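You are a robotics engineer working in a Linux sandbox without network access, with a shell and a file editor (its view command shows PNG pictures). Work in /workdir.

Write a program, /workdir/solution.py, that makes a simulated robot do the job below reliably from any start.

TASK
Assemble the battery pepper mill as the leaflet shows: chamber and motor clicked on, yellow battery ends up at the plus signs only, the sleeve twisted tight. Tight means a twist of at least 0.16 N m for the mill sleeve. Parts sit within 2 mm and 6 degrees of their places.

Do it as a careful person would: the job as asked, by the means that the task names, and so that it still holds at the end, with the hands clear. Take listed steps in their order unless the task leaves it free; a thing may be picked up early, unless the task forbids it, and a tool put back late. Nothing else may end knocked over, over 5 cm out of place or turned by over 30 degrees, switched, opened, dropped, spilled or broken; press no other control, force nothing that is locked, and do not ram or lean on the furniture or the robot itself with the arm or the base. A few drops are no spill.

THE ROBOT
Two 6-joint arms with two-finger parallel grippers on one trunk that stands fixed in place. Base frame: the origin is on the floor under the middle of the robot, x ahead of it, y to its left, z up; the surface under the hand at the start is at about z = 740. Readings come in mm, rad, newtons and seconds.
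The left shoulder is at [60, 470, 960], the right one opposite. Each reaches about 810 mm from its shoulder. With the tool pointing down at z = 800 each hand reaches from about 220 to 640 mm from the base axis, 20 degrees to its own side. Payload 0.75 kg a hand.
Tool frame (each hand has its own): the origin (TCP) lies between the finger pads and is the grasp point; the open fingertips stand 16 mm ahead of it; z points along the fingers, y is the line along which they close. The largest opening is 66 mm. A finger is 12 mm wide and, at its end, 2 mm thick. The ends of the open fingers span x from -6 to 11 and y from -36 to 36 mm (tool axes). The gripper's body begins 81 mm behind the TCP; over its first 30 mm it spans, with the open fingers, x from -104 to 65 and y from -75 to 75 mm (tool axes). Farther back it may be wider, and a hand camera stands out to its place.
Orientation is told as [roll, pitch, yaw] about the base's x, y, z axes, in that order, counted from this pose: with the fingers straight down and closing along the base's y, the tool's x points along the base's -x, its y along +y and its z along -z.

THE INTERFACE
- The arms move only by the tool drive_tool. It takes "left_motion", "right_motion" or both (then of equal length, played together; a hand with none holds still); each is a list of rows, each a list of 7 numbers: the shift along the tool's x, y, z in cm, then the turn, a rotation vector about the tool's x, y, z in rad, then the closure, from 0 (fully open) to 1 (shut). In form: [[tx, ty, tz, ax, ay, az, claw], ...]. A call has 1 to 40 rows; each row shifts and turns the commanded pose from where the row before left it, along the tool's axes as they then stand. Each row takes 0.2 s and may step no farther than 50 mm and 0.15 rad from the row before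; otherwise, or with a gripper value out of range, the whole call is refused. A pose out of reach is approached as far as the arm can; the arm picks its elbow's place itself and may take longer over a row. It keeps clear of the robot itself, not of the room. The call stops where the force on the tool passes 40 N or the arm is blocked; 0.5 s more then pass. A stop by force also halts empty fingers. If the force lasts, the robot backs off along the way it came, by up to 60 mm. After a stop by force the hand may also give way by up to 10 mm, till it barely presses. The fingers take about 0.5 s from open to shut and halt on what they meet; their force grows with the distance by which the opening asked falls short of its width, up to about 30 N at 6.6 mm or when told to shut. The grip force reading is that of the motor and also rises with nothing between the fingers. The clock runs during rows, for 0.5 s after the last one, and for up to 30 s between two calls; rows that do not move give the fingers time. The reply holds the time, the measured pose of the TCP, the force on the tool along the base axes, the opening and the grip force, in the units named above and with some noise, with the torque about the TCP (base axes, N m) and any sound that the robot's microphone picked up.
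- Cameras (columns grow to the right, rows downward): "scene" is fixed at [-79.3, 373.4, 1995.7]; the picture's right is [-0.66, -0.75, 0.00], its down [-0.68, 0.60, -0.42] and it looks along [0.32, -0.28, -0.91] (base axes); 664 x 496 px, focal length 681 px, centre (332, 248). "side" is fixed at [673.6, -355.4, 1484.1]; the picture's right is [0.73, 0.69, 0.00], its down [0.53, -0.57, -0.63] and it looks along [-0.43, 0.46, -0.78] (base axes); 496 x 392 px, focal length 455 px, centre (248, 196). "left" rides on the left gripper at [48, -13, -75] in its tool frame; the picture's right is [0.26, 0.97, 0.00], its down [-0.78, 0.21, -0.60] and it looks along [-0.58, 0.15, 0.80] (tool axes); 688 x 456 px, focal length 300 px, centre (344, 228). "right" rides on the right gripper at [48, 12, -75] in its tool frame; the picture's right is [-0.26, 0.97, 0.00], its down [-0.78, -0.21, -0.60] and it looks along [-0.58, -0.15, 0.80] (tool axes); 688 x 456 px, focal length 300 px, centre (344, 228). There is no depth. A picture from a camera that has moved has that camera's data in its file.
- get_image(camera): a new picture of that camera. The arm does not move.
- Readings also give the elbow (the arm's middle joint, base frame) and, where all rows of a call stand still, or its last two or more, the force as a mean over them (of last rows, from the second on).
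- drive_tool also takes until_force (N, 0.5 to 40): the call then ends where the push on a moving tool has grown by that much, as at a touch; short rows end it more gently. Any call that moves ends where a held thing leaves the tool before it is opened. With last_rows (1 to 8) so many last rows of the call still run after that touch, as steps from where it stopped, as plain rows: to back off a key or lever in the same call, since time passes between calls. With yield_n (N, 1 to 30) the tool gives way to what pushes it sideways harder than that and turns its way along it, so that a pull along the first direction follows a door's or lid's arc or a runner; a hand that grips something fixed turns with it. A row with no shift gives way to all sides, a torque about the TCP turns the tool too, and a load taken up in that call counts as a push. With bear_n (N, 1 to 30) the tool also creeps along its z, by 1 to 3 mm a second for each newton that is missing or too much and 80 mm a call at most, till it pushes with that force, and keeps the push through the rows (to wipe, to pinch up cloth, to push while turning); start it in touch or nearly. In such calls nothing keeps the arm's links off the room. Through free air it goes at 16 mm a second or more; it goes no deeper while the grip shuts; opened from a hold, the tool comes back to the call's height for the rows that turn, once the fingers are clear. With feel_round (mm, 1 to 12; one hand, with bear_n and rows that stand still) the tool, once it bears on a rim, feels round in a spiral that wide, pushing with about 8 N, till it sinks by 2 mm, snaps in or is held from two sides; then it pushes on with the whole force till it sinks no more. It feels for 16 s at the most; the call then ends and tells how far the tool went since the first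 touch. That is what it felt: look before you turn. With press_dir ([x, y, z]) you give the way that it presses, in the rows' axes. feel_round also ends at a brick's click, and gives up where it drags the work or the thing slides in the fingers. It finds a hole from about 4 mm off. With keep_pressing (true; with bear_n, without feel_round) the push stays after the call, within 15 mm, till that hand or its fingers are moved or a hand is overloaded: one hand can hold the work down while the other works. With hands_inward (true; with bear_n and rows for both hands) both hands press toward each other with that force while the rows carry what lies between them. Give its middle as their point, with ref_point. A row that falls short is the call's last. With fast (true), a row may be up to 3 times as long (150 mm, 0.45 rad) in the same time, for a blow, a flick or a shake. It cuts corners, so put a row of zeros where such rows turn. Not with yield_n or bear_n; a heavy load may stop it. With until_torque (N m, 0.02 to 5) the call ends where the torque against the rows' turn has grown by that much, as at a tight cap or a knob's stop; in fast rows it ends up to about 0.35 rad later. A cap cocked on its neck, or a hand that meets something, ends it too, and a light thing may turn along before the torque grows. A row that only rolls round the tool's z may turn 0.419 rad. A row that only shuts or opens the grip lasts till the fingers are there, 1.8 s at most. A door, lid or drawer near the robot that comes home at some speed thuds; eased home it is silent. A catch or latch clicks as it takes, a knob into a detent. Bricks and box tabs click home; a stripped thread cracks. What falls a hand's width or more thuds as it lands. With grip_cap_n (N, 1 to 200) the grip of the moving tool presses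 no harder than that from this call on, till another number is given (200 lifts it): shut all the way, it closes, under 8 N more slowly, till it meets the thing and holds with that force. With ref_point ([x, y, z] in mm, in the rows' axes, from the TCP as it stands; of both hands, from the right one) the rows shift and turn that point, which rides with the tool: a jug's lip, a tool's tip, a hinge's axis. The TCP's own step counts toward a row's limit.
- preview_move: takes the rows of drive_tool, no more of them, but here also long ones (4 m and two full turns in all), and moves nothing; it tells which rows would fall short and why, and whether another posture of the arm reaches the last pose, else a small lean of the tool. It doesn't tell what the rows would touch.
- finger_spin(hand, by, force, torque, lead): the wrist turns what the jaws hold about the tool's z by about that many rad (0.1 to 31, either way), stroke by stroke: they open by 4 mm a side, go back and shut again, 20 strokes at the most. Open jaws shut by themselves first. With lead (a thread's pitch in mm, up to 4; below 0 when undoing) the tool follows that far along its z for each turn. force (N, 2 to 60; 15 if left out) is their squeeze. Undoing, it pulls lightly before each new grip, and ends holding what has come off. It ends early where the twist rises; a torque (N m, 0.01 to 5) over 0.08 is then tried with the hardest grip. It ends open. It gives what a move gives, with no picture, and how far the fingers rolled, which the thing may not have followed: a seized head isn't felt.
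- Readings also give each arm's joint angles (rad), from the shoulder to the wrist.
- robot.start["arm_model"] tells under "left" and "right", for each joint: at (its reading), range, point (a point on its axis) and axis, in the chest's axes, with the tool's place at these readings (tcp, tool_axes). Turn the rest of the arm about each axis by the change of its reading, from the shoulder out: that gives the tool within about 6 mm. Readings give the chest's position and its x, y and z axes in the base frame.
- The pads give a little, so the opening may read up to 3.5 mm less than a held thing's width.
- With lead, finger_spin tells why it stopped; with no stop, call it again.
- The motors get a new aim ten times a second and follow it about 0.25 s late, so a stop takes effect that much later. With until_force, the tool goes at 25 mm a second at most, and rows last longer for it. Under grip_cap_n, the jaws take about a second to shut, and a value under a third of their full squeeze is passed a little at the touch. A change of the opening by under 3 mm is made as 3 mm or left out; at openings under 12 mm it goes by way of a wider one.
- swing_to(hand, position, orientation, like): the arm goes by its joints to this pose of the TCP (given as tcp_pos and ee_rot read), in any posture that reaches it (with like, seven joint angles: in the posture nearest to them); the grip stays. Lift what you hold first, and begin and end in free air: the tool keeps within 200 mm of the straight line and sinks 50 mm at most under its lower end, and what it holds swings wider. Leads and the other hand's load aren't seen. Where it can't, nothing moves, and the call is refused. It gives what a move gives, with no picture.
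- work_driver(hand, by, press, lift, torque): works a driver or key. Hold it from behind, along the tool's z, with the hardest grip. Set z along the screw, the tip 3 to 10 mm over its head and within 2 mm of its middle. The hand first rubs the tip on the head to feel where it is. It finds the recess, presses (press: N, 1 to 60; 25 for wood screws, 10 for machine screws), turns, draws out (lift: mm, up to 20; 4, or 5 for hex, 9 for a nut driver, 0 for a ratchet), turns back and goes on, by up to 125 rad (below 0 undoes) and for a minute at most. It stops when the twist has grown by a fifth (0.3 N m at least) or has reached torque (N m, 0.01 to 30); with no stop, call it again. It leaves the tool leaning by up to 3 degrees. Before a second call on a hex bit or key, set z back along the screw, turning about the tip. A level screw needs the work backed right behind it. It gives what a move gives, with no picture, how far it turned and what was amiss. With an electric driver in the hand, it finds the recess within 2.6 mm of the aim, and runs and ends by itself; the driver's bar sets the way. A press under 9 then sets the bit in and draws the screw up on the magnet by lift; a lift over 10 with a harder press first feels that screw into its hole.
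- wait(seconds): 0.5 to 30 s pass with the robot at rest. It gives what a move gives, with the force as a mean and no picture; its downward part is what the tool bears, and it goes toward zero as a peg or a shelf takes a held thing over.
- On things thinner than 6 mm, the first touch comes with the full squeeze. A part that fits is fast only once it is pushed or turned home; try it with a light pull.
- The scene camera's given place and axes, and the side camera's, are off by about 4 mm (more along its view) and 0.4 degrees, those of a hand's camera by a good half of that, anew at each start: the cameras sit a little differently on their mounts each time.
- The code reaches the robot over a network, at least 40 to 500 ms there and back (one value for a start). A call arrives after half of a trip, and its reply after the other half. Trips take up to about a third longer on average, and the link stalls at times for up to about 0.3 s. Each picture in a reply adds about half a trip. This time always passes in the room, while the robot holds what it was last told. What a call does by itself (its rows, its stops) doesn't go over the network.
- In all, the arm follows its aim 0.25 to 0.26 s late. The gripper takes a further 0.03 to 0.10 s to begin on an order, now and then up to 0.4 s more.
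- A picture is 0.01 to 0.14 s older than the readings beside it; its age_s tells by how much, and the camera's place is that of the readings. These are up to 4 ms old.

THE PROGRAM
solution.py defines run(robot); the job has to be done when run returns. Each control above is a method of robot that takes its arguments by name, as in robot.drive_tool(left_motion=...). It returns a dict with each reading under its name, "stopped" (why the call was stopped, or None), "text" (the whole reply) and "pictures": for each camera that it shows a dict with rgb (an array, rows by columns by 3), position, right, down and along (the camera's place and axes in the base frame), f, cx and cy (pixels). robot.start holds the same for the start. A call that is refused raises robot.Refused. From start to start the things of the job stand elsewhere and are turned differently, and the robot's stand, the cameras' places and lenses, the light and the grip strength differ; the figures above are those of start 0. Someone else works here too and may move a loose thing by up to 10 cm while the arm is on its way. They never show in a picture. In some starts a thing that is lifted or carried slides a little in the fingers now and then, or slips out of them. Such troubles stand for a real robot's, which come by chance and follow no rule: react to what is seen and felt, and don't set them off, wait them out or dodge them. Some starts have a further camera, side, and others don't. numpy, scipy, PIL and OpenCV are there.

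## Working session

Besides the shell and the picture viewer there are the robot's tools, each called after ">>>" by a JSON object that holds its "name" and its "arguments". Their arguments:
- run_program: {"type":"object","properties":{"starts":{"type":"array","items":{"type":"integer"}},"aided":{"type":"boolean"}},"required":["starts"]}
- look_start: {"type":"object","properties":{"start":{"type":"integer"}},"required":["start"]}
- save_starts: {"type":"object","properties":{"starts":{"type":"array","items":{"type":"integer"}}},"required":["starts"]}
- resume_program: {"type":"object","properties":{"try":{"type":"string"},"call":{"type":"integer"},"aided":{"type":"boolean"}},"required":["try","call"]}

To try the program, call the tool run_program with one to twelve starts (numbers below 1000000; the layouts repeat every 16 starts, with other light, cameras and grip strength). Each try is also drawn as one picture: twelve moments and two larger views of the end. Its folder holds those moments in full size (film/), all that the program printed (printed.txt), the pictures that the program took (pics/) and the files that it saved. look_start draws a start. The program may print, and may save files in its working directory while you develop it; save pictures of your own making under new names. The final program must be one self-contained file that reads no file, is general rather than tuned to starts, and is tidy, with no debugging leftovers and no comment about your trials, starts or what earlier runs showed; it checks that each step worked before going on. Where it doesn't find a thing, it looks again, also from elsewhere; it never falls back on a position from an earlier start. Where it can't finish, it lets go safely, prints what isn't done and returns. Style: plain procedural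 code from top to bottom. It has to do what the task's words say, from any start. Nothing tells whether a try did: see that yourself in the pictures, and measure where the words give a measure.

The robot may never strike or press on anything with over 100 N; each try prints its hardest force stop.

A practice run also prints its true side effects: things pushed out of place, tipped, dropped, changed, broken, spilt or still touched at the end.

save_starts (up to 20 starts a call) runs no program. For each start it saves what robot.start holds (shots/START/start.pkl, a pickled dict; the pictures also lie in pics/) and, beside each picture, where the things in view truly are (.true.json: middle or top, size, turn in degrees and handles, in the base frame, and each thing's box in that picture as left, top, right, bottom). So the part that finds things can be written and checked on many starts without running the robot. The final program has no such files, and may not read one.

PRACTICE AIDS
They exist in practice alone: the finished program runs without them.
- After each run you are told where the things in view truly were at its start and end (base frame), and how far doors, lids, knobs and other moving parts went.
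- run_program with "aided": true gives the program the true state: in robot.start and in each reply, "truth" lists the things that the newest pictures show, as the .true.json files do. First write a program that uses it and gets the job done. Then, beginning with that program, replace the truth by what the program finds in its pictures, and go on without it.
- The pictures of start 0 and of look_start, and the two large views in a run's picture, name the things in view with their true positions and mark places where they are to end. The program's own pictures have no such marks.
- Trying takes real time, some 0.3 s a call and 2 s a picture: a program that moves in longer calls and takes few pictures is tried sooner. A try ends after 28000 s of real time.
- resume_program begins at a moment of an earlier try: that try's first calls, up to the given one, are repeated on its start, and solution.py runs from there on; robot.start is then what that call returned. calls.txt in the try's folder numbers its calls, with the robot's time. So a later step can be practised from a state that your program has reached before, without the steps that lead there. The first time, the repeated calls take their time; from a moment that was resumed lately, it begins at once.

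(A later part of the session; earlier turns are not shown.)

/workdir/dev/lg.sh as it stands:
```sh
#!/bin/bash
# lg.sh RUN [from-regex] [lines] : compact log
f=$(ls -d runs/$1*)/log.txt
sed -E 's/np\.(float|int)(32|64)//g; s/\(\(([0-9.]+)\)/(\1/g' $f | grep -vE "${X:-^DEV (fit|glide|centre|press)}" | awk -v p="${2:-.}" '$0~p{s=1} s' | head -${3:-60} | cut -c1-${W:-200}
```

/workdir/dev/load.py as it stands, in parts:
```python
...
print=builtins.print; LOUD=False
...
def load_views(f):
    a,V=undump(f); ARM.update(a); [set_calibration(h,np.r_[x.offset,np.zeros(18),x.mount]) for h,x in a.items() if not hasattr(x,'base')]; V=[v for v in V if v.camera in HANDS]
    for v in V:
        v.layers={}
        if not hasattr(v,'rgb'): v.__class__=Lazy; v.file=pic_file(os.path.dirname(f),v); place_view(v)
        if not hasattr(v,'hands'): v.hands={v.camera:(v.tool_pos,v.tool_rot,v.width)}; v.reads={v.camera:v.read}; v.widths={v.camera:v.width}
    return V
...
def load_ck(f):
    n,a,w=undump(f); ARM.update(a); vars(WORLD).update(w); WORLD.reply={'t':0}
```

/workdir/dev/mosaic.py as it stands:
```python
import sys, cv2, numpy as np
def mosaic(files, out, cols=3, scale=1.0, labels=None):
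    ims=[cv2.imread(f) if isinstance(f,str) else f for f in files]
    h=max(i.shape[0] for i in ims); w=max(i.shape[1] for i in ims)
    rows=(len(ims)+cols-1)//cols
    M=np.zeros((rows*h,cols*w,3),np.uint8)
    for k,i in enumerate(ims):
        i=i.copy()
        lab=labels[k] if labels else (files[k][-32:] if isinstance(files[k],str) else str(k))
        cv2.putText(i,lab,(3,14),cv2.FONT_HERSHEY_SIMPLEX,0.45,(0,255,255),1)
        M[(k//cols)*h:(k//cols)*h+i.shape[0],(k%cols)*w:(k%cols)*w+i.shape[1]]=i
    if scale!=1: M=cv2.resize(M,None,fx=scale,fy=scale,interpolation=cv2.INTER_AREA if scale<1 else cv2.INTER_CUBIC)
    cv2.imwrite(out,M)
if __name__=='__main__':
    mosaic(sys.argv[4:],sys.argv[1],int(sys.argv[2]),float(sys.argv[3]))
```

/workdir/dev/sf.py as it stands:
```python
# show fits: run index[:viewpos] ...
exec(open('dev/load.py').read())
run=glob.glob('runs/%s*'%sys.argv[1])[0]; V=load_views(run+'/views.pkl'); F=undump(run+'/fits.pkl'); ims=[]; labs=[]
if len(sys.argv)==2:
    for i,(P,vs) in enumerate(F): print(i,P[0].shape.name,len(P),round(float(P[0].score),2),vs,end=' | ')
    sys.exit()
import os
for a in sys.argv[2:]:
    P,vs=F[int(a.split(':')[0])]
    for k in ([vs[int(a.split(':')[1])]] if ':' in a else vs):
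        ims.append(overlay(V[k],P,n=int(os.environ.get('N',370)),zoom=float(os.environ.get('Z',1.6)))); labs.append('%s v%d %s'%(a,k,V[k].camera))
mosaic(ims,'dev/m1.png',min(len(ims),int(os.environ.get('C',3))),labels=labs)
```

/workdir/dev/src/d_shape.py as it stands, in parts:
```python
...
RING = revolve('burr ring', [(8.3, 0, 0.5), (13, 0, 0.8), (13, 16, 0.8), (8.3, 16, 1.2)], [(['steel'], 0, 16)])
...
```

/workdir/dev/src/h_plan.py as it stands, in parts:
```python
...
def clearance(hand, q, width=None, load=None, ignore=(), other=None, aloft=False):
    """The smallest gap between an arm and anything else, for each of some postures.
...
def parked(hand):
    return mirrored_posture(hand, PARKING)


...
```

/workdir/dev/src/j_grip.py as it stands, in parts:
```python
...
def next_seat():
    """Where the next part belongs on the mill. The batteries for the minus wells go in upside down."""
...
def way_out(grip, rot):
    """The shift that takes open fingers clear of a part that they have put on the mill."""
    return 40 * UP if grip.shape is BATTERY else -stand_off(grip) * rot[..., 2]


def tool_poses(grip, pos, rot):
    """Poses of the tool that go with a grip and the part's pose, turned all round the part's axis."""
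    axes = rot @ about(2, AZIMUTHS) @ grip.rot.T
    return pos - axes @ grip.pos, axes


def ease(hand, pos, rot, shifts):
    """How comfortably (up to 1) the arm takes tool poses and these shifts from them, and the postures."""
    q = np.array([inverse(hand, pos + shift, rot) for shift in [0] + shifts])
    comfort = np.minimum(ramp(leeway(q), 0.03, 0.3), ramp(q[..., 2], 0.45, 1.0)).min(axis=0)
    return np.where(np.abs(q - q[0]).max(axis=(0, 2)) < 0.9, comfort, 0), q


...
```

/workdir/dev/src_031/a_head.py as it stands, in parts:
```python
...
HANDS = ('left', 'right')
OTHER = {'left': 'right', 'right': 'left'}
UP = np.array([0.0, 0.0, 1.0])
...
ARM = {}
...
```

View /workdir/runs/034_start129/film.png

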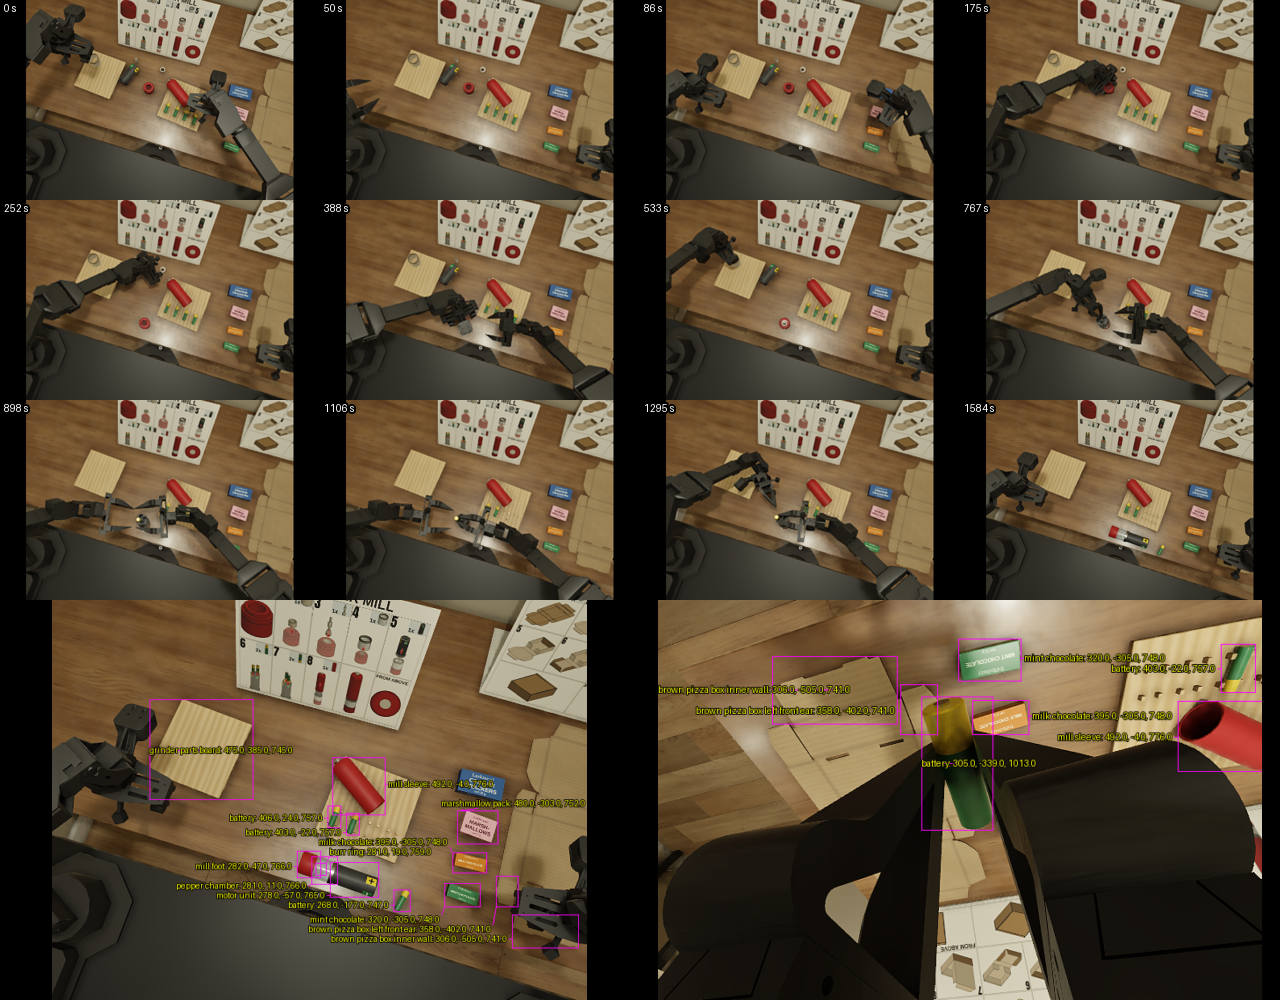

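```bash
cd /workdir; X='^DEV (fit|glide|centre|press|arrived)|CHECK' W=170 dev/lg.sh 034_start143 "=== mill 1" 44; sed -n 195p runs/034_start143/log.txt;  sed -n 245p runs/034_start143/log.txt; python3 dev/sf.py 034_start143 | tr '|' '\n' | grep -n "motor 1" | tail -32 | head -14 | tr '\n' '|'
```

```text
=== mill 1 [294.8  30.  739.4] cpu 43 MB 449
DEV locate burr ring 1 2 0.74 0.34 0.74 0.73 0.26 0.74 0.10 [-0.  -0.2 -0.1]
DEV examine burr ring [(0.74, 227, 150), (0.74, 225, 30)] [-0. -0.  0.] [346.3 365.3 753.2]
DEV plan burr ring 0.31 left (30, 11.5) 213.8
DEV locate burr ring 1 1 0.73 0.73 0.30 0.73 0.73 0.74 0.73 [-0.2  0.1  0.3]
DEV closed burr ring 24.9 28.8
238 s: the left hand finds no way to bring the burr ring to the mill
=== mill 1 [294.8  30.  739.4] cpu 45 MB 449
DEV plan burr ring 0.0 None None 241.4
DEV detour 0.674199862463242 left [470. 165. 748.] burr ring
=== mill 1 [294.8  30.  739.4] cpu 46 MB 449
DEV locate burr ring 1 2 0.70 0.08 0.70 0.69 0.69 0.69 0.69 [-0.2 -0.   0.8]
DEV examine burr ring [(0.7, 187, 0), (0.7, 186, 0), (0.7, 198, 179), (0.69, 197, 180)] [ 0.1  0.  -0. ] [469.6 164.5 748. ]
DEV plan burr ring 0.67 left (0, 11.5) 278.7
DEV locate burr ring 1 1 0.77 0.33 0.77 0.07 0.09 0.14 0.08 [-0.3 -0.3  0.2]
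DEV closed burr ring 24.8 29.1
304 s: the left hand finds no way to bring the burr ring to the mill
=== mill 1 [294.8  30.  739.4] cpu 49 MB 449
DEV plan burr ring 0.0 None None 307.4
DEV detour 0.674199862463242 left [470. 165. 748.] burr ring
=== mill 1 [294.8  30.  739.4] cpu 50 MB 449
DEV locate burr ring 1 2 0.70 0.70 0.70 0.07 0.69 0.69 0.66 [-0.5  0.3 -0.4]
DEV examine burr ring [(0.7, 195, 1), (0.7, 194, 0), (0.68, 198, 179), (0.68, 197, 180)] [-0.1  0.  -0. ] [469.6 165.1 748. ]
DEV plan burr ring 0.67 left (0, 11.5) 343.0
DEV locate burr ring 1 1 0.81 0.80 0.09 0.31 0.80 0.80 0.80 [0.3 0.1 0.4]
DEV closed burr ring 24.8 29.6
365 s: the left hand finds no way to bring the burr ring to the mill
=== mill 1 [294.8  30.  739.4] cpu 54 MB 449
DEV plan burr ring 0.0 None None 368.6
DEV detour 0.674199862463242 left [470. 165. 748.] burr ring
=== mill 1 [294.8  30.  739.4] cpu 55 MB 449
DEV locate burr ring 1 2 0.75 0.09 0.74 0.74 0.09 0.74 0.74 [ 0.1 -0.1  0.1]
DEV examine burr ring [(0.75, 189, 1), (0.75, 187, 0), (0.74, 203, 179), (0.75, 202, 180)] [-0.  0.  0.] [471.4 164.4 748.2]
DEV plan burr ring 0.67 left (0, 11.5) 409.5
DEV locate burr ring 1 1 0.75 0.32 0.09 0.10 0.74 0.73 0.73 [ 0.  -0.   0.2]
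DEV closed burr ring 24.9 29.2
DEV locate foot 1 2 0.51 0.13 0.51 0.51 0.51 0.28 0.51 [-0.1  0.2  0.2]
DEV lined [True, True, True] [0.2 0.1 0.1] 0.63 0.49
DEV height 9.1 entry 16 release 11 [ 1.5 -2.4  3.2]
=== mill 1 [294.7  30.1 739.8] cpu 62 MB 449
DEV locate burr ring 2 2 0.57 0.56 0.57 0.57 0.22 0.57 0.56 [-1.5  0.6  0. ]
DEV seated? [(0.74, 128), (0.53, 135), (0.14, 164)] 0.011153552330022918
DEV off seat burr ring [-0.  -0.2  0.2] 0.5 0.74 128 
=== mill 2 [293.1  30.6 739.8] cpu 64 MB 449
DEV fit [('burr ring', 0.68, 104)] [[-0.2, -0.1, 0.0, -0.3, -0.6, -0.2]] []
DEV fit [('burr ring', 0.65, 118)] [[-0.3, -0.1, -0.1, -0.2, -0.7, -0.0]] []Traceback (most recent call last):
  File "/workdir/dev/sf.py", line 3, in <module>
    run=glob.glob('runs/%s*'%sys.argv[1])[0]; V=load_views(run+'/views.pkl'); F=undump(run+'/fits.pkl'); ims=[]; labs=[]
                                                ~~~~~~~~~~^^^^^^^^^^^^^^^^^^
  File "<string>", line 33, in load_views
  File "<string>", line 13, in pic_file
AttributeError: 'Lazy' object has no attribute 'index'
```

```bash
cd /workdir; python3 - <<'EOF'
s=open('dev/load.py').read()
s=s.replace("    for v in V:\n        v.layers={}\n","    for i,v in enumerate(V):\n        v.layers={}; v.index=i\n")
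open('dev/load.py','w').write(s)
EOF
python3 - <<'EOF'
exec(open('dev/load.py').read())
for run in ('143','131'):
  for n in range(3,12):
    load_ck('runs/034_start%s/ck_%d.pkl'%(run,n))
    for h in HANDS:
        p=ARM[h].held
        if p and p.shape is RING:
            print(run,n,h,p.pos,p.rot[:,2],p.reach)
            seat=next_seat(); pos,rot=tool_poses(p,seat.pos+seat.release*UP,seat.rot); v,q=ease(h,pos,rot,[(seat.hover-seat.release)*UP,way_out(p,rot)])
            g=v>0; print('  ease',v.max().round(2),[clearance(h,x,31,ignore=[p],other=parked(OTHER[h])).max().round(1) for x in q[:,g]])
EOF
python3 dev/sf.py 034_start143 | tr '|' '\n' | grep -n "motor 1" | tail -44 | head -22 | tr '\n' '|'
```

```text
143 4 left [-5.18 -0.07 22.87] [ 0.5  -0.01 -0.86] 11.5
  ease 1.0 [np.float64(0.5), np.float64(30.5), np.float64(32.8)]
143 6 left [ 0.39 -0.03 21.88] [ 0.01 -0.   -1.  ] 11.5
  ease 1.0 [np.float64(0.3), np.float64(30.3), np.float64(34.1)]
143 8 left [ 3.19 -0.13 22.02] [-0.01 -0.   -1.  ] 11.5
  ease 1.0 [np.float64(0.5), np.float64(30.5), np.float64(34.0)]
131 5 left [ 0.94 -0.01 21.92] [ 0.02 -0.   -1.  ] 11.5
  ease 1.0 [np.float64(0.4), np.float64(30.4), np.float64(34.2)]
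437: 436 motor 1 0.51 [84, 85] |438: 437 motor 1 0.31 [84, 85] |439: 438 motor 1 0.51 [84, 85] |440: 439 motor 1 0.52 [84, 85] |441: 440 motor 1 0.27 [84, 85] |442: 441 motor 1 0.55 [86] |443: 442 motor 1 0.55 [86] |444: 443 motor 1 0.32 [86] |445: 444 motor 1 0.55 [86] |446: 445 motor 1 0.18 [86] |447: 446 motor 1 0.54 [86] |448: 447 motor 1 0.43 [86] |449: 448 motor 1 0.55 [86] |450: 449 motor 1 0.43 [86] |451: 450 motor 1 0.55 [86] |452: 451 motor 1 0.16 [86] |453: 452 motor 1 0.15 [86] |454: 453 motor 1 0.54 [86] |455: 454 motor 1 0.55 [86] |456: 455 motor 1 0.53 [84, 85, 86] |457: 456 motor 1 0.1 [87] |458: 457 motor 1 0.1 [87] |
```

```bash
cd /workdir; N=400 Z=1.3 python3 dev/sf.py 034_start143 455:2 456 457; grep -A3 "locate motor 1 1 0.55" runs/034_start143/log.txt | cut -c1-250
```

```text
DEV locate motor 1 1 0.55 0.55 0.54 0.55 0.55 0.15 0.55 [ 0.6 -0.3 -0.5]
DEV labels 85.1 78.2 176.8
DEV fit [('motor', 0.53, 889)] [[-0.3, 0.1, 0.5, 0.1, 0.2, 0.0]] [ 0.1  0.5  0.6 -0.2]
DEV glide 60.7(1.2,0.0|-5) 55.1(1.9,0.0|4) 46.8(0.5,0.0|4) 39.3(0.7,0.0|4) 32.0(0.4,0.0|4) 23.1(1.0,0.0|3) 16.7(1.2,0.0|4) 13.3(1.3,0.0|5) 9.0(0.6,0.0|5) 6.7(1.6,0.0|4) 5.8(1.5,0.0|4) 4.3(0.4,0.0|4) 3.5(0.4,0.0|6) 1.7(0.9,0.0|5) -0.2(0.9,0.0|4)
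```

View /workdir/dev/m1.png

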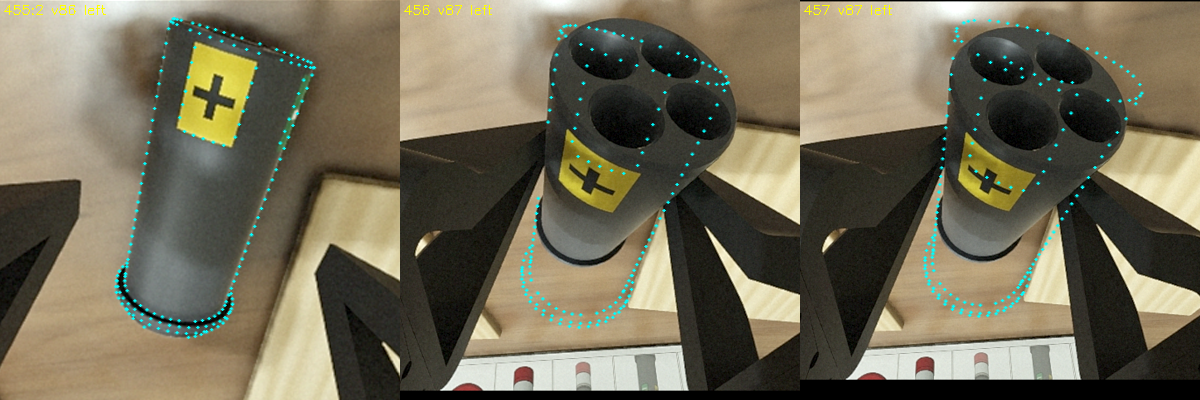

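```bash
cd /workdir; for s in 031_start113 031_start114 031_start116 031_start117 031_start118 031_start119 034_start129 034_start131 034_start137 034_start138 034_start140; do echo "-- $s"; sed -E 's/np\.(float|int)(32|64)//g' runs/$s/log.txt | grep -E "plan (motor|sleeve)|closed (motor|sleeve)" -A4 | grep -E "plan|closed|fit \[\('(motor|sleeve)', [0-9.]*, [0-9]*\)\] .*\] \[\]" | awk '/closed/{c=1} /plan/{c=0; print} c' | cut -c1-110 | head -9; done
```

```text
-- 031_start113
DEV plan motor 0.84 left (90, 4) 516.3
DEV closed motor 42.8 29.2
DEV fit [('motor', 0.36, 212)] [[-0.4, 0.2, 1.0, 1.7, -0.2, 0.0]] []
DEV fit [('motor', 0.49, 210)] [[0.2, 0.0, 0.1, 0.6, 0.0, 0.0]] []
DEV plan motor 1.0 left (90, 4) 579.0
DEV plan motor 0.99 left (90, 4) 610.2
DEV plan motor 0.95 left (92, 4) 642.6
DEV plan motor 0.93 left (93, 4) 673.8
DEV plan motor 0.95 left (93, 4) 704.8
-- 031_start114
-- 031_start116
-- 031_start117
DEV plan motor 0.74 left (90, 4) 539.3
DEV closed motor 43.5 27.8
DEV fit [('motor', 0.48, 316)] [[-0.8, 0.1, 0.7, 1.1, -0.4, 0.4]] []
DEV fit [('motor', 0.54, 316)] [[0.1, 0.0, -0.0, 0.0, 0.2, -0.1]] []
-- 031_start118
-- 031_start119
DEV plan motor 0.38 left (90, 10) 673.1
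DEV closed motor 43.6 28.0
DEV fit [('motor', 0.4, 204)] [[0.1, 0.0, 0.8, 0.2, -0.3, -0.6]] []
DEV fit [('motor', 0.54, 204)] [[-0.0, 0.0, 0.1, 0.1, -0.1, -0.0]] []
DEV plan sleeve 0.92 right (45, 4) 1302.2
DEV closed sleeve 49.5 28.9
DEV fit [('sleeve', 0.51, 223)] [[0.7, -0.1, 0.9, 0.0, -0.7, -0.0]] []
DEV fit [('sleeve', 0.41, 221)] [[0.5, 0.3, 0.2, -0.3, 0.5, 0.3]] []
DEV closed sleeve 49.9 27.5
-- 034_start129
DEV plan motor 0.84 left (90, 4) 643.7
DEV closed motor 42.6 29.9
DEV fit [('motor', 0.43, 210)] [[-0.2, 0.0, 0.8, 1.7, -0.5, 0.3]] []
DEV fit [('motor', 0.54, 206)] [[0.2, 0.0, 0.0, 0.8, 0.0, 0.1]] []
-- 034_start131
DEV plan motor 0.3 left (90, 10) 612.9
DEV closed motor 43.9 26.2
DEV fit [('motor', 0.43, 238)] [[-0.4, 0.2, -0.2, 0.8, -0.2, -0.1]] []
DEV fit [('motor', 0.57, 237)] [[-0.0, 0.0, -0.0, 0.4, -0.0, 0.1]] []
-- 034_start137
DEV plan motor 0.84 left (90, 4) 727.7
DEV closed motor 42.3 31.0
DEV fit [('motor', 0.39, 340)] [[0.4, -0.1, -0.3, 0.2, -0.7, 0.8]] []
DEV fit [('motor', 0.47, 371)] [[-0.1, 0.1, -0.2, 2.3, 4.2, -0.6]] []
-- 034_start138
DEV plan motor 0.9 left (60, 4) 662.6
DEV closed motor 43.7 30.9
DEV fit [('motor', 0.52, 158)] [[0.2, -0.1, 0.0, -0.6, 0.2, -1.1]] []
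DEV fit [('motor', 0.63, 158)] [[0.1, 0.0, 0.0, -0.1, 0.3, 0.0]] []
DEV plan motor 1.0 left (61, 4) 748.1
-- 034_start140
DEV plan motor 0.69 right (60, 4) 1127.4
DEV closed motor 43.7 32.0
DEV fit [('motor', 0.54, 214)] [[1.0, -0.5, 1.0, 0.4, -0.3, 0.4]] []
DEV fit [('motor', 0.39, 213)] [[-0.4, 0.2, -1.2, 0.3, -0.0, -0.5]] []
```

```bash
cd /workdir; for s in 138 140; do grep -B9 "did not get hold" runs/034_start$s/log.txt | grep -v "DEV fit" | cut -c1-420;  grep -B40 "did not get hold" runs/034_start$s/log.txt | grep "DEV plan"; echo; done; grep -B7 "motor stops" runs/034_start138/log.txt | sed -E 's/np\.(float|int)(32|64)//g'| cut -c1-420; grep -A200 "motor stops" runs/034_start138/log.txt | grep -E "lined|height|seated|off seat|press|eased" | head -12 | cut -c1-200
```

```text
DEV locate battery 1 1 0.58 0.47 0.23 0.16 0.30 0.20 0.46 [ 0.3 -0.2  0.6]
DEV glide 34.1(1.2,0.0|3) 27.8(0.1,0.0|2) 19.3(1.6,0.0|3) 14.0(1.3,0.0|3) 9.7(2.0,0.0|3) 7.6(1.5,0.0|3) 5.0(0.4,0.0|3) 3.8(0.7,0.0|2) 2.1(0.4,0.0|3) 1.7(0.5,1.1|3) 0.8(1.3,0.0|3) -1.0(1.0,0.0|3)
DEV centre c0.6,-0.8 c0.4,-1.4 c-0.4,-0.6 c-0.4,0.8
DEV closed battery 25.0 30.3
934 s: the fingers did not get hold of the battery
DEV plan battery 0.21 right (90, 13.5) 895.7

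DEV locate battery 1 1 0.50 0.27 0.16 0.16 0.29 0.18 0.18 [ 0.2  0.5 -0.4]
DEV glide 37.8(2.1,0.0|4) 30.1(1.1,0.0|3) 23.9(0.8,0.0|4) 17.6(0.8,0.0|3) 12.8(1.1,0.0|4) 9.3(1.4,0.0|4) 6.8(0.4,0.0|4) 5.3(0.6,0.0|4) 3.9(0.9,0.0|4) 1.6(0.4,0.0|3) -0.5(1.4,0.0|4)
DEV centre c1.1,-0.9 c0.9,-1.2 c0.9,-0.8 c-0.2,-0.2
DEV closed battery 25.0 31.7
1594 s: the fingers did not get hold of the battery
DEV plan battery 0.35 right (90, 11.8) 1555.2

DEV locate chamber 4 2 0.64 0.26 0.64 0.64 0.64 0.63 0.64 [-0.5  1.8 -1.9]
DEV fit [('motor', 0.49, 430), ('foot', 0.31, 17), ('burr ring', 0.0, 0), ('burr shaft', 0.39, 14), ('chamber', 0.68, 222)] [[1.8, -0.3, -0.5, 0.2, -0.2, -0.2], [0.5, -0.1, 0.4, -0.0, 0.0, -0.0]] [ 0.8 -1.2]
DEV glide 17.3(1.2,0.0|1) 11.9(0.8,0.0|3) 9.1(0.6,0.0|4) 6.4(0.9,0.0|3) 4.8(1.0,0.0|4) 3.3(1.4,0.0|3) 0.2(1.7,0.0|3)
DEV fit [('motor', 0.46, 664), ('foot', 0.34, 30), ('burr ring', 0.0, 0), ('burr shaft', 0.52, 28), ('chamber', 0.66, 450)] [[0.2, -0.1, -0.1, 0.0, 0.4, 0.0], [-0.2, -0.1, -0.0, -0.1, 0.0, -0.0]] [ 0.4 -0.6  0.3 -0.7]
DEV lined [True, True, True] [-0.4  0.1 -0.1] 0.46 0.63
DEV glide 21.3(1.2,0.0|3) 16.3(0.3,0.0|4) 12.5(0.6,0.0|3) 10.2(0.6,0.0|4) 9.3(1.5,1.7|7)
DEV height 7.3 entry 7 release 0 [-1.   3.2  4.1]
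742 s: the motor stops 7 mm over its place
DEV lined [True, True, True] [-1.2  1.8 -0.5] 0.5 0.64
DEV lined [True, True, True] [-0.   0.4 -0.2] 0.48 0.65
DEV height 1.8 entry 7 release 0 [0.2 1.2 4.7]
DEV press 4 [-0.1  0.7 -0.3] [-0.1  0.1  0.4] [ 0.  -1.   7.8]
DEV press 8 [-0.1  1.1 -0.3] [-0.   0.2  0.6] [ 0.5  2.1 12.3]
DEV press 12 [-0.1  1.1 -0.3] [-0.1  0.3  0.8] [-1.8  4.3 17. ]
DEV press 16 [-0.7  1.  -1.1] [0.1 0.5 0.6] [-3.7  4.5 21.9]
DEV eased 16 [-0.8  0.6 -1.3] [-1.6 -2.5  5.7]
DEV seated? [(0.49, 617), (0.33, 607)] 
DEV off seat motor [ 0.2  0.1 -1. ] 0.0 0.5 617 heard: snap
DEV lined [True, True, True] [-0.6  0.5 -0.3] 0.49 0.51
DEV height 29.4 entry 36 release 30 [-2.7  5.8  3.3]
```

```bash
cd /workdir; X='^DEV (fit|glide|centre|press|arrived|labels)|CHECK' W=200 dev/lg.sh 034_start137 "=== mill 0" 18;  X='^DEV (fit|glide|centre|press|arrived|labels)|CHECK' W=200 dev/lg.sh 034_start140 "found" 60 | grep -v "DEV locate"
```

```text
=== mill 0 [] cpu 35 MB 465
DEV foot [503.  25. 740.] 0.0 [405.  90. 740.] 0.55
DEV locate foot 1 2 0.62 0.62 0.62 0.62 0.62 0.61 0.62 [-0.4 -0.1 -0.1]
DEV examine foot [(0.63, 496, 0), (0.62, 496, 0), (0.54, 264, 180), (0.36, 268, 180)] [-0. -0.  0.] [502.5  25.3 760.4]
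DEV plan foot 0.68 left (30, 5) 143.7
DEV locate foot 1 1 0.71 0.15 0.71 0.71 0.71 0.70 0.29 [ 0.4 -0.2 -0.4]
DEV closed foot 49.3 31.0
=== mill 0 [] cpu 38 MB 465
DEV foot [405.  90. 740.] 0.56 [405.  90. 740.] 0.55
DEV locate foot 1 2 0.04 0.02 0.02 0.02 0.04 0.07 0.03 [0. 0. 0.]
DEV examine foot [(0.03, 495, 6), (0.03, 489, 0), (0.04, 289, 176), (0.01, 285, 180)] [ 0.7 -1.1 -0.5] [406.   88.4 760.5]
209 s: the foot is not where it was taken to be
=== mill 0 [] cpu 39 MB 465
DEV locate sleeve 1 5 0.67 [ 0.  -0.2 -0.3]
DEV locate motor 1 5 0.52 [0.1 0.  0. ]
DEV locate battery 1 5 0.44 [ 0.  -0.1 -0.2]
DEV locate battery 1 5 0.45 [ 0.  -0.1 -0.5]
DEV locate battery 1 5 0.50 [ 0.1 -0.   0.3]
DEV found sleeve [([512.0, -113.0, 774.0], 0.73)]
DEV found foot [([408.0, 29.0, 760.0], 0.81)]
DEV found motor [([481.0, 5.0, 765.0], 0.29), ([484.0, 0.0, 762.0], 0.25)]
DEV found battery [([353.0, -133.0, 756.0], 0.57)]
DEV found battery [([353.0, -225.0, 756.0], 0.54), ([353.0, -179.0, 756.0], 0.52)]
DEV found battery [([353.0, -179.0, 756.0], 0.52)]
DEV found battery [([354.0, -87.0, 756.0], 0.48), ([354.0, -86.0, 756.0], 0.2)]
DEV found burr ring [([387.0, 400.0, 748.0], 0.9)]
DEV found chamber [([407.0, 185.0, 773.0], 0.63), ([463.0, -31.0, 763.0], 0.21)]
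DEV found burr shaft [([273.0, 334.0, 747.0], 0.57), ([450.0, -28.0, 766.0], 0.27)]
116 s: not to be seen: motor
=== mill 0 [] cpu 40 MB 449
DEV found motor [([481.0, 7.0, 762.0], 0.52)]
=== mill 0 [] cpu 47 MB 459
DEV foot [408.  29. 740.] 0.0 [315.  60. 740.] 0.9
DEV examine foot [(0.52, 475, 1), (0.49, 475, 0), (0.29, 290, 176), (0.26, 297, 180)] [-0.  0. -0.] [407.4  28.6 760.2]
DEV plan foot 0.97 left (15, 5) 282.5
DEV closed foot 49.8 31.0
=== mill 0 [] cpu 50 MB 459
DEV foot [316.  58. 740.] 0.9 [315.  60. 740.] 0.9
DEV examine foot [(0.5, 466, 0), (0.5, 467, 0), (0.35, 277, 178), (0.24, 281, 180)] [0. 0. 0.] [316.   57.7 760. ]
=== mill 1 [315.9  57.9 739.5] cpu 52 MB 459
DEV examine burr ring [(0.72, 199, 179), (0.71, 200, 180), (0.7, 196, 0), (0.7, 196, 0)] [-0.1 -0.3 -0. ] [386.3 399.8 748.1]
DEV plan burr ring 0.67 left (0, 11.5) 381.3
DEV closed burr ring 25.0 31.0
DEV lined [True, True, True] [-0.1  0.2  0. ] 0.61 0.51
DEV height 9.0 entry 16 release 11 [ 0.6 -2.4  2.8]
=== mill 1 [316.2  57.7 740.3] cpu 57 MB 459
DEV seated? [(0.67, 132), (0.42, 137), (0.19, 163)] 0.0018843901196842372
DEV off seat burr ring [ 0.3 -0.4  0.3] 0.4 0.68 130 
=== mill 2 [316.1  58.6 740.1] cpu 59 MB 459
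DEV examine burr shaft [(0.42, 269, 94), (0.21, 276, 88)] [-0.   0.  -0.1] [273.1 334.1 746.7]
DEV plan burr shaft 0.0 None None 491.7
DEV detour 0.16168369029018206 left [350. 300. 758.] burr shaft
DEV closed burr shaft 10.6 29.5
=== mill 2 [316.1  58.6 740.1] cpu 68 MB 459
DEV examine burr shaft [(0.43, 284, 93), (0.2, 271, 93)] [ 0.1  0.2 -0.2] [348.7 301.7 756.5]
DEV plan burr shaft 0.07 left (60, 14) 570.5
DEV detour 0.20695449281955092 left [350. 300. 758.] burr shaft
DEV closed burr shaft 10.6 28.6
```

```bash
cd /workdir; X='^DEV (fit|glide|centre|press|arrived|labels|locate|examine)|CHECK' W=200 dev/lg.sh 034_start140 "plan burr shaft 0.07" 44;  X='^DEV (fit|glide|centre|press|arrived|labels|locate)|CHECK' W=200 dev/lg.sh 034_start137 "209 s" 14
```

```text
DEV plan burr shaft 0.07 left (60, 14) 570.5
DEV detour 0.20695449281955092 left [350. 300. 758.] burr shaft
DEV closed burr shaft 10.6 28.6
=== mill 2 [316.1  58.6 740.1] cpu 80 MB 459
DEV plan burr shaft 0.03 left (75, 14) 653.1
DEV detour 0.20138540739186178 left [350. 300. 758.] burr shaft
DEV closed burr shaft 10.7 29.2
=== mill 2 [316.1  58.6 740.1] cpu 89 MB 459
DEV plan burr shaft 0.06 left (60, 14) 730.7
DEV detour 0.20619778347549217 left [350. 300. 758.] burr shaft
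DEV closed burr shaft 10.7 28.7
=== mill 2 [316.1  58.6 740.1] cpu 97 MB 459
DEV plan burr shaft 0.03 left (75, 14) 804.4
DEV detour 0.18990963856645954 left [350. 300. 758.] burr shaft
DEV closed burr shaft 10.6 33.4
=== mill 2 [316.1  58.6 740.1] cpu 105 MB 459
DEV plan burr shaft 0.16 left (60, 14) 880.4
DEV detour 0.23551229402934729 left [350. 300. 758.] burr shaft
DEV closed burr shaft 10.7 29.5
DEV lined [True, True, True] [-0.2  0.4  0. ] 0.49 0.55
DEV height 0.3 entry 16 release 0 [-6.4  5.2  4.7]
=== mill 2 [315.7  58.5 740.1] cpu 114 MB 459
DEV seated? [(0.5, 181), (0.27, 198), (0.18, 255)] 
DEV off seat burr shaft [-0.1  0.3  0.1] 0.2 0.51 182 
=== mill 3 [316.5  58.4 739.6] cpu 117 MB 459
DEV plan chamber 1.0 left (0, 5) 1005.2
DEV closed chamber 48.0 30.8
DEV lined [True, True, True] [ 0.1 -0.  -0.1] 0.53 0.45
DEV height 0.5 entry 7 release 0 [-3.2  7.2  3.9]
   #727 drive_tool {}: heard: snap
DEV eased 16 [ 0.1 -0.  -1.2] [-1.1  1.1  9.3]
=== mill 3 [316.2  58.3 740.3] cpu 124 MB 459
DEV seated? [(0.68, 512), (0.68, 512)] 
DEV off seat chamber [ 0.1  0.1 -0.4] 0.5 0.68 512 heard: snap
=== mill 4 [315.3  58.7 740. ] cpu 127 MB 459
DEV plan motor 0.69 right (60, 4) 1127.4
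DEV closed motor 43.7 32.0
DEV lined [True, True, True] [-0.5 -2.2 -0.4] 0.41 0.59
DEV lined [True, True, True] [ 0.1 -1.2 -0.4] 0.38 0.61
DEV height 1.3 entry 7 release 0 [2.1 3.2 4.9]
   #824 drive_tool {}: heard: snap
DEV eased 16 [-0.1 -0.9 -1.1] [4.2 2.8 6.3]
=== mill 4 [314.2  58.4 740.3] cpu 136 MB 459
DEV seated? [(0.54, 507), (0.35, 509)] 
209 s: the foot is not where it was taken to be
=== mill 0 [] cpu 39 MB 465
DEV found foot [([342.0, 21.0, 761.0], 0.82)]
=== mill 0 [] cpu 46 MB 485
DEV foot [342.  21. 740.] 0.16 [405.  90. 740.] 0.55
DEV examine foot [(0.6, 475, 0), (0.6, 475, 0), (0.38, 284, 176), (0.28, 286, 180)] [-0.  -0.1  0. ] [341.6  21.2 760.4]
DEV plan foot 0.97 left (15, 5) 330.3
DEV closed foot 49.9 31.2
=== mill 0 [] cpu 49 MB 485
DEV foot [406.  89. 740.] 0.56 [405.  90. 740.] 0.55
DEV examine foot [(0.58, 475, 1), (0.58, 474, 0), (0.33, 287, 176), (0.27, 287, 180)] [-0.1 -0.  -0. ] [405.7  88.8 760.5]
=== mill 1 [405.7  88.8 740. ] cpu 51 MB 485
DEV examine burr ring [(0.71, 205, 180), (0.71, 206, 180), (0.73, 189, 0), (0.73, 190, 0)] [ 0.  -0.1  0.2] [329.6  78.8 747.5]
DEV plan burr ring 0.65 left (0, 11.5) 412.6
```

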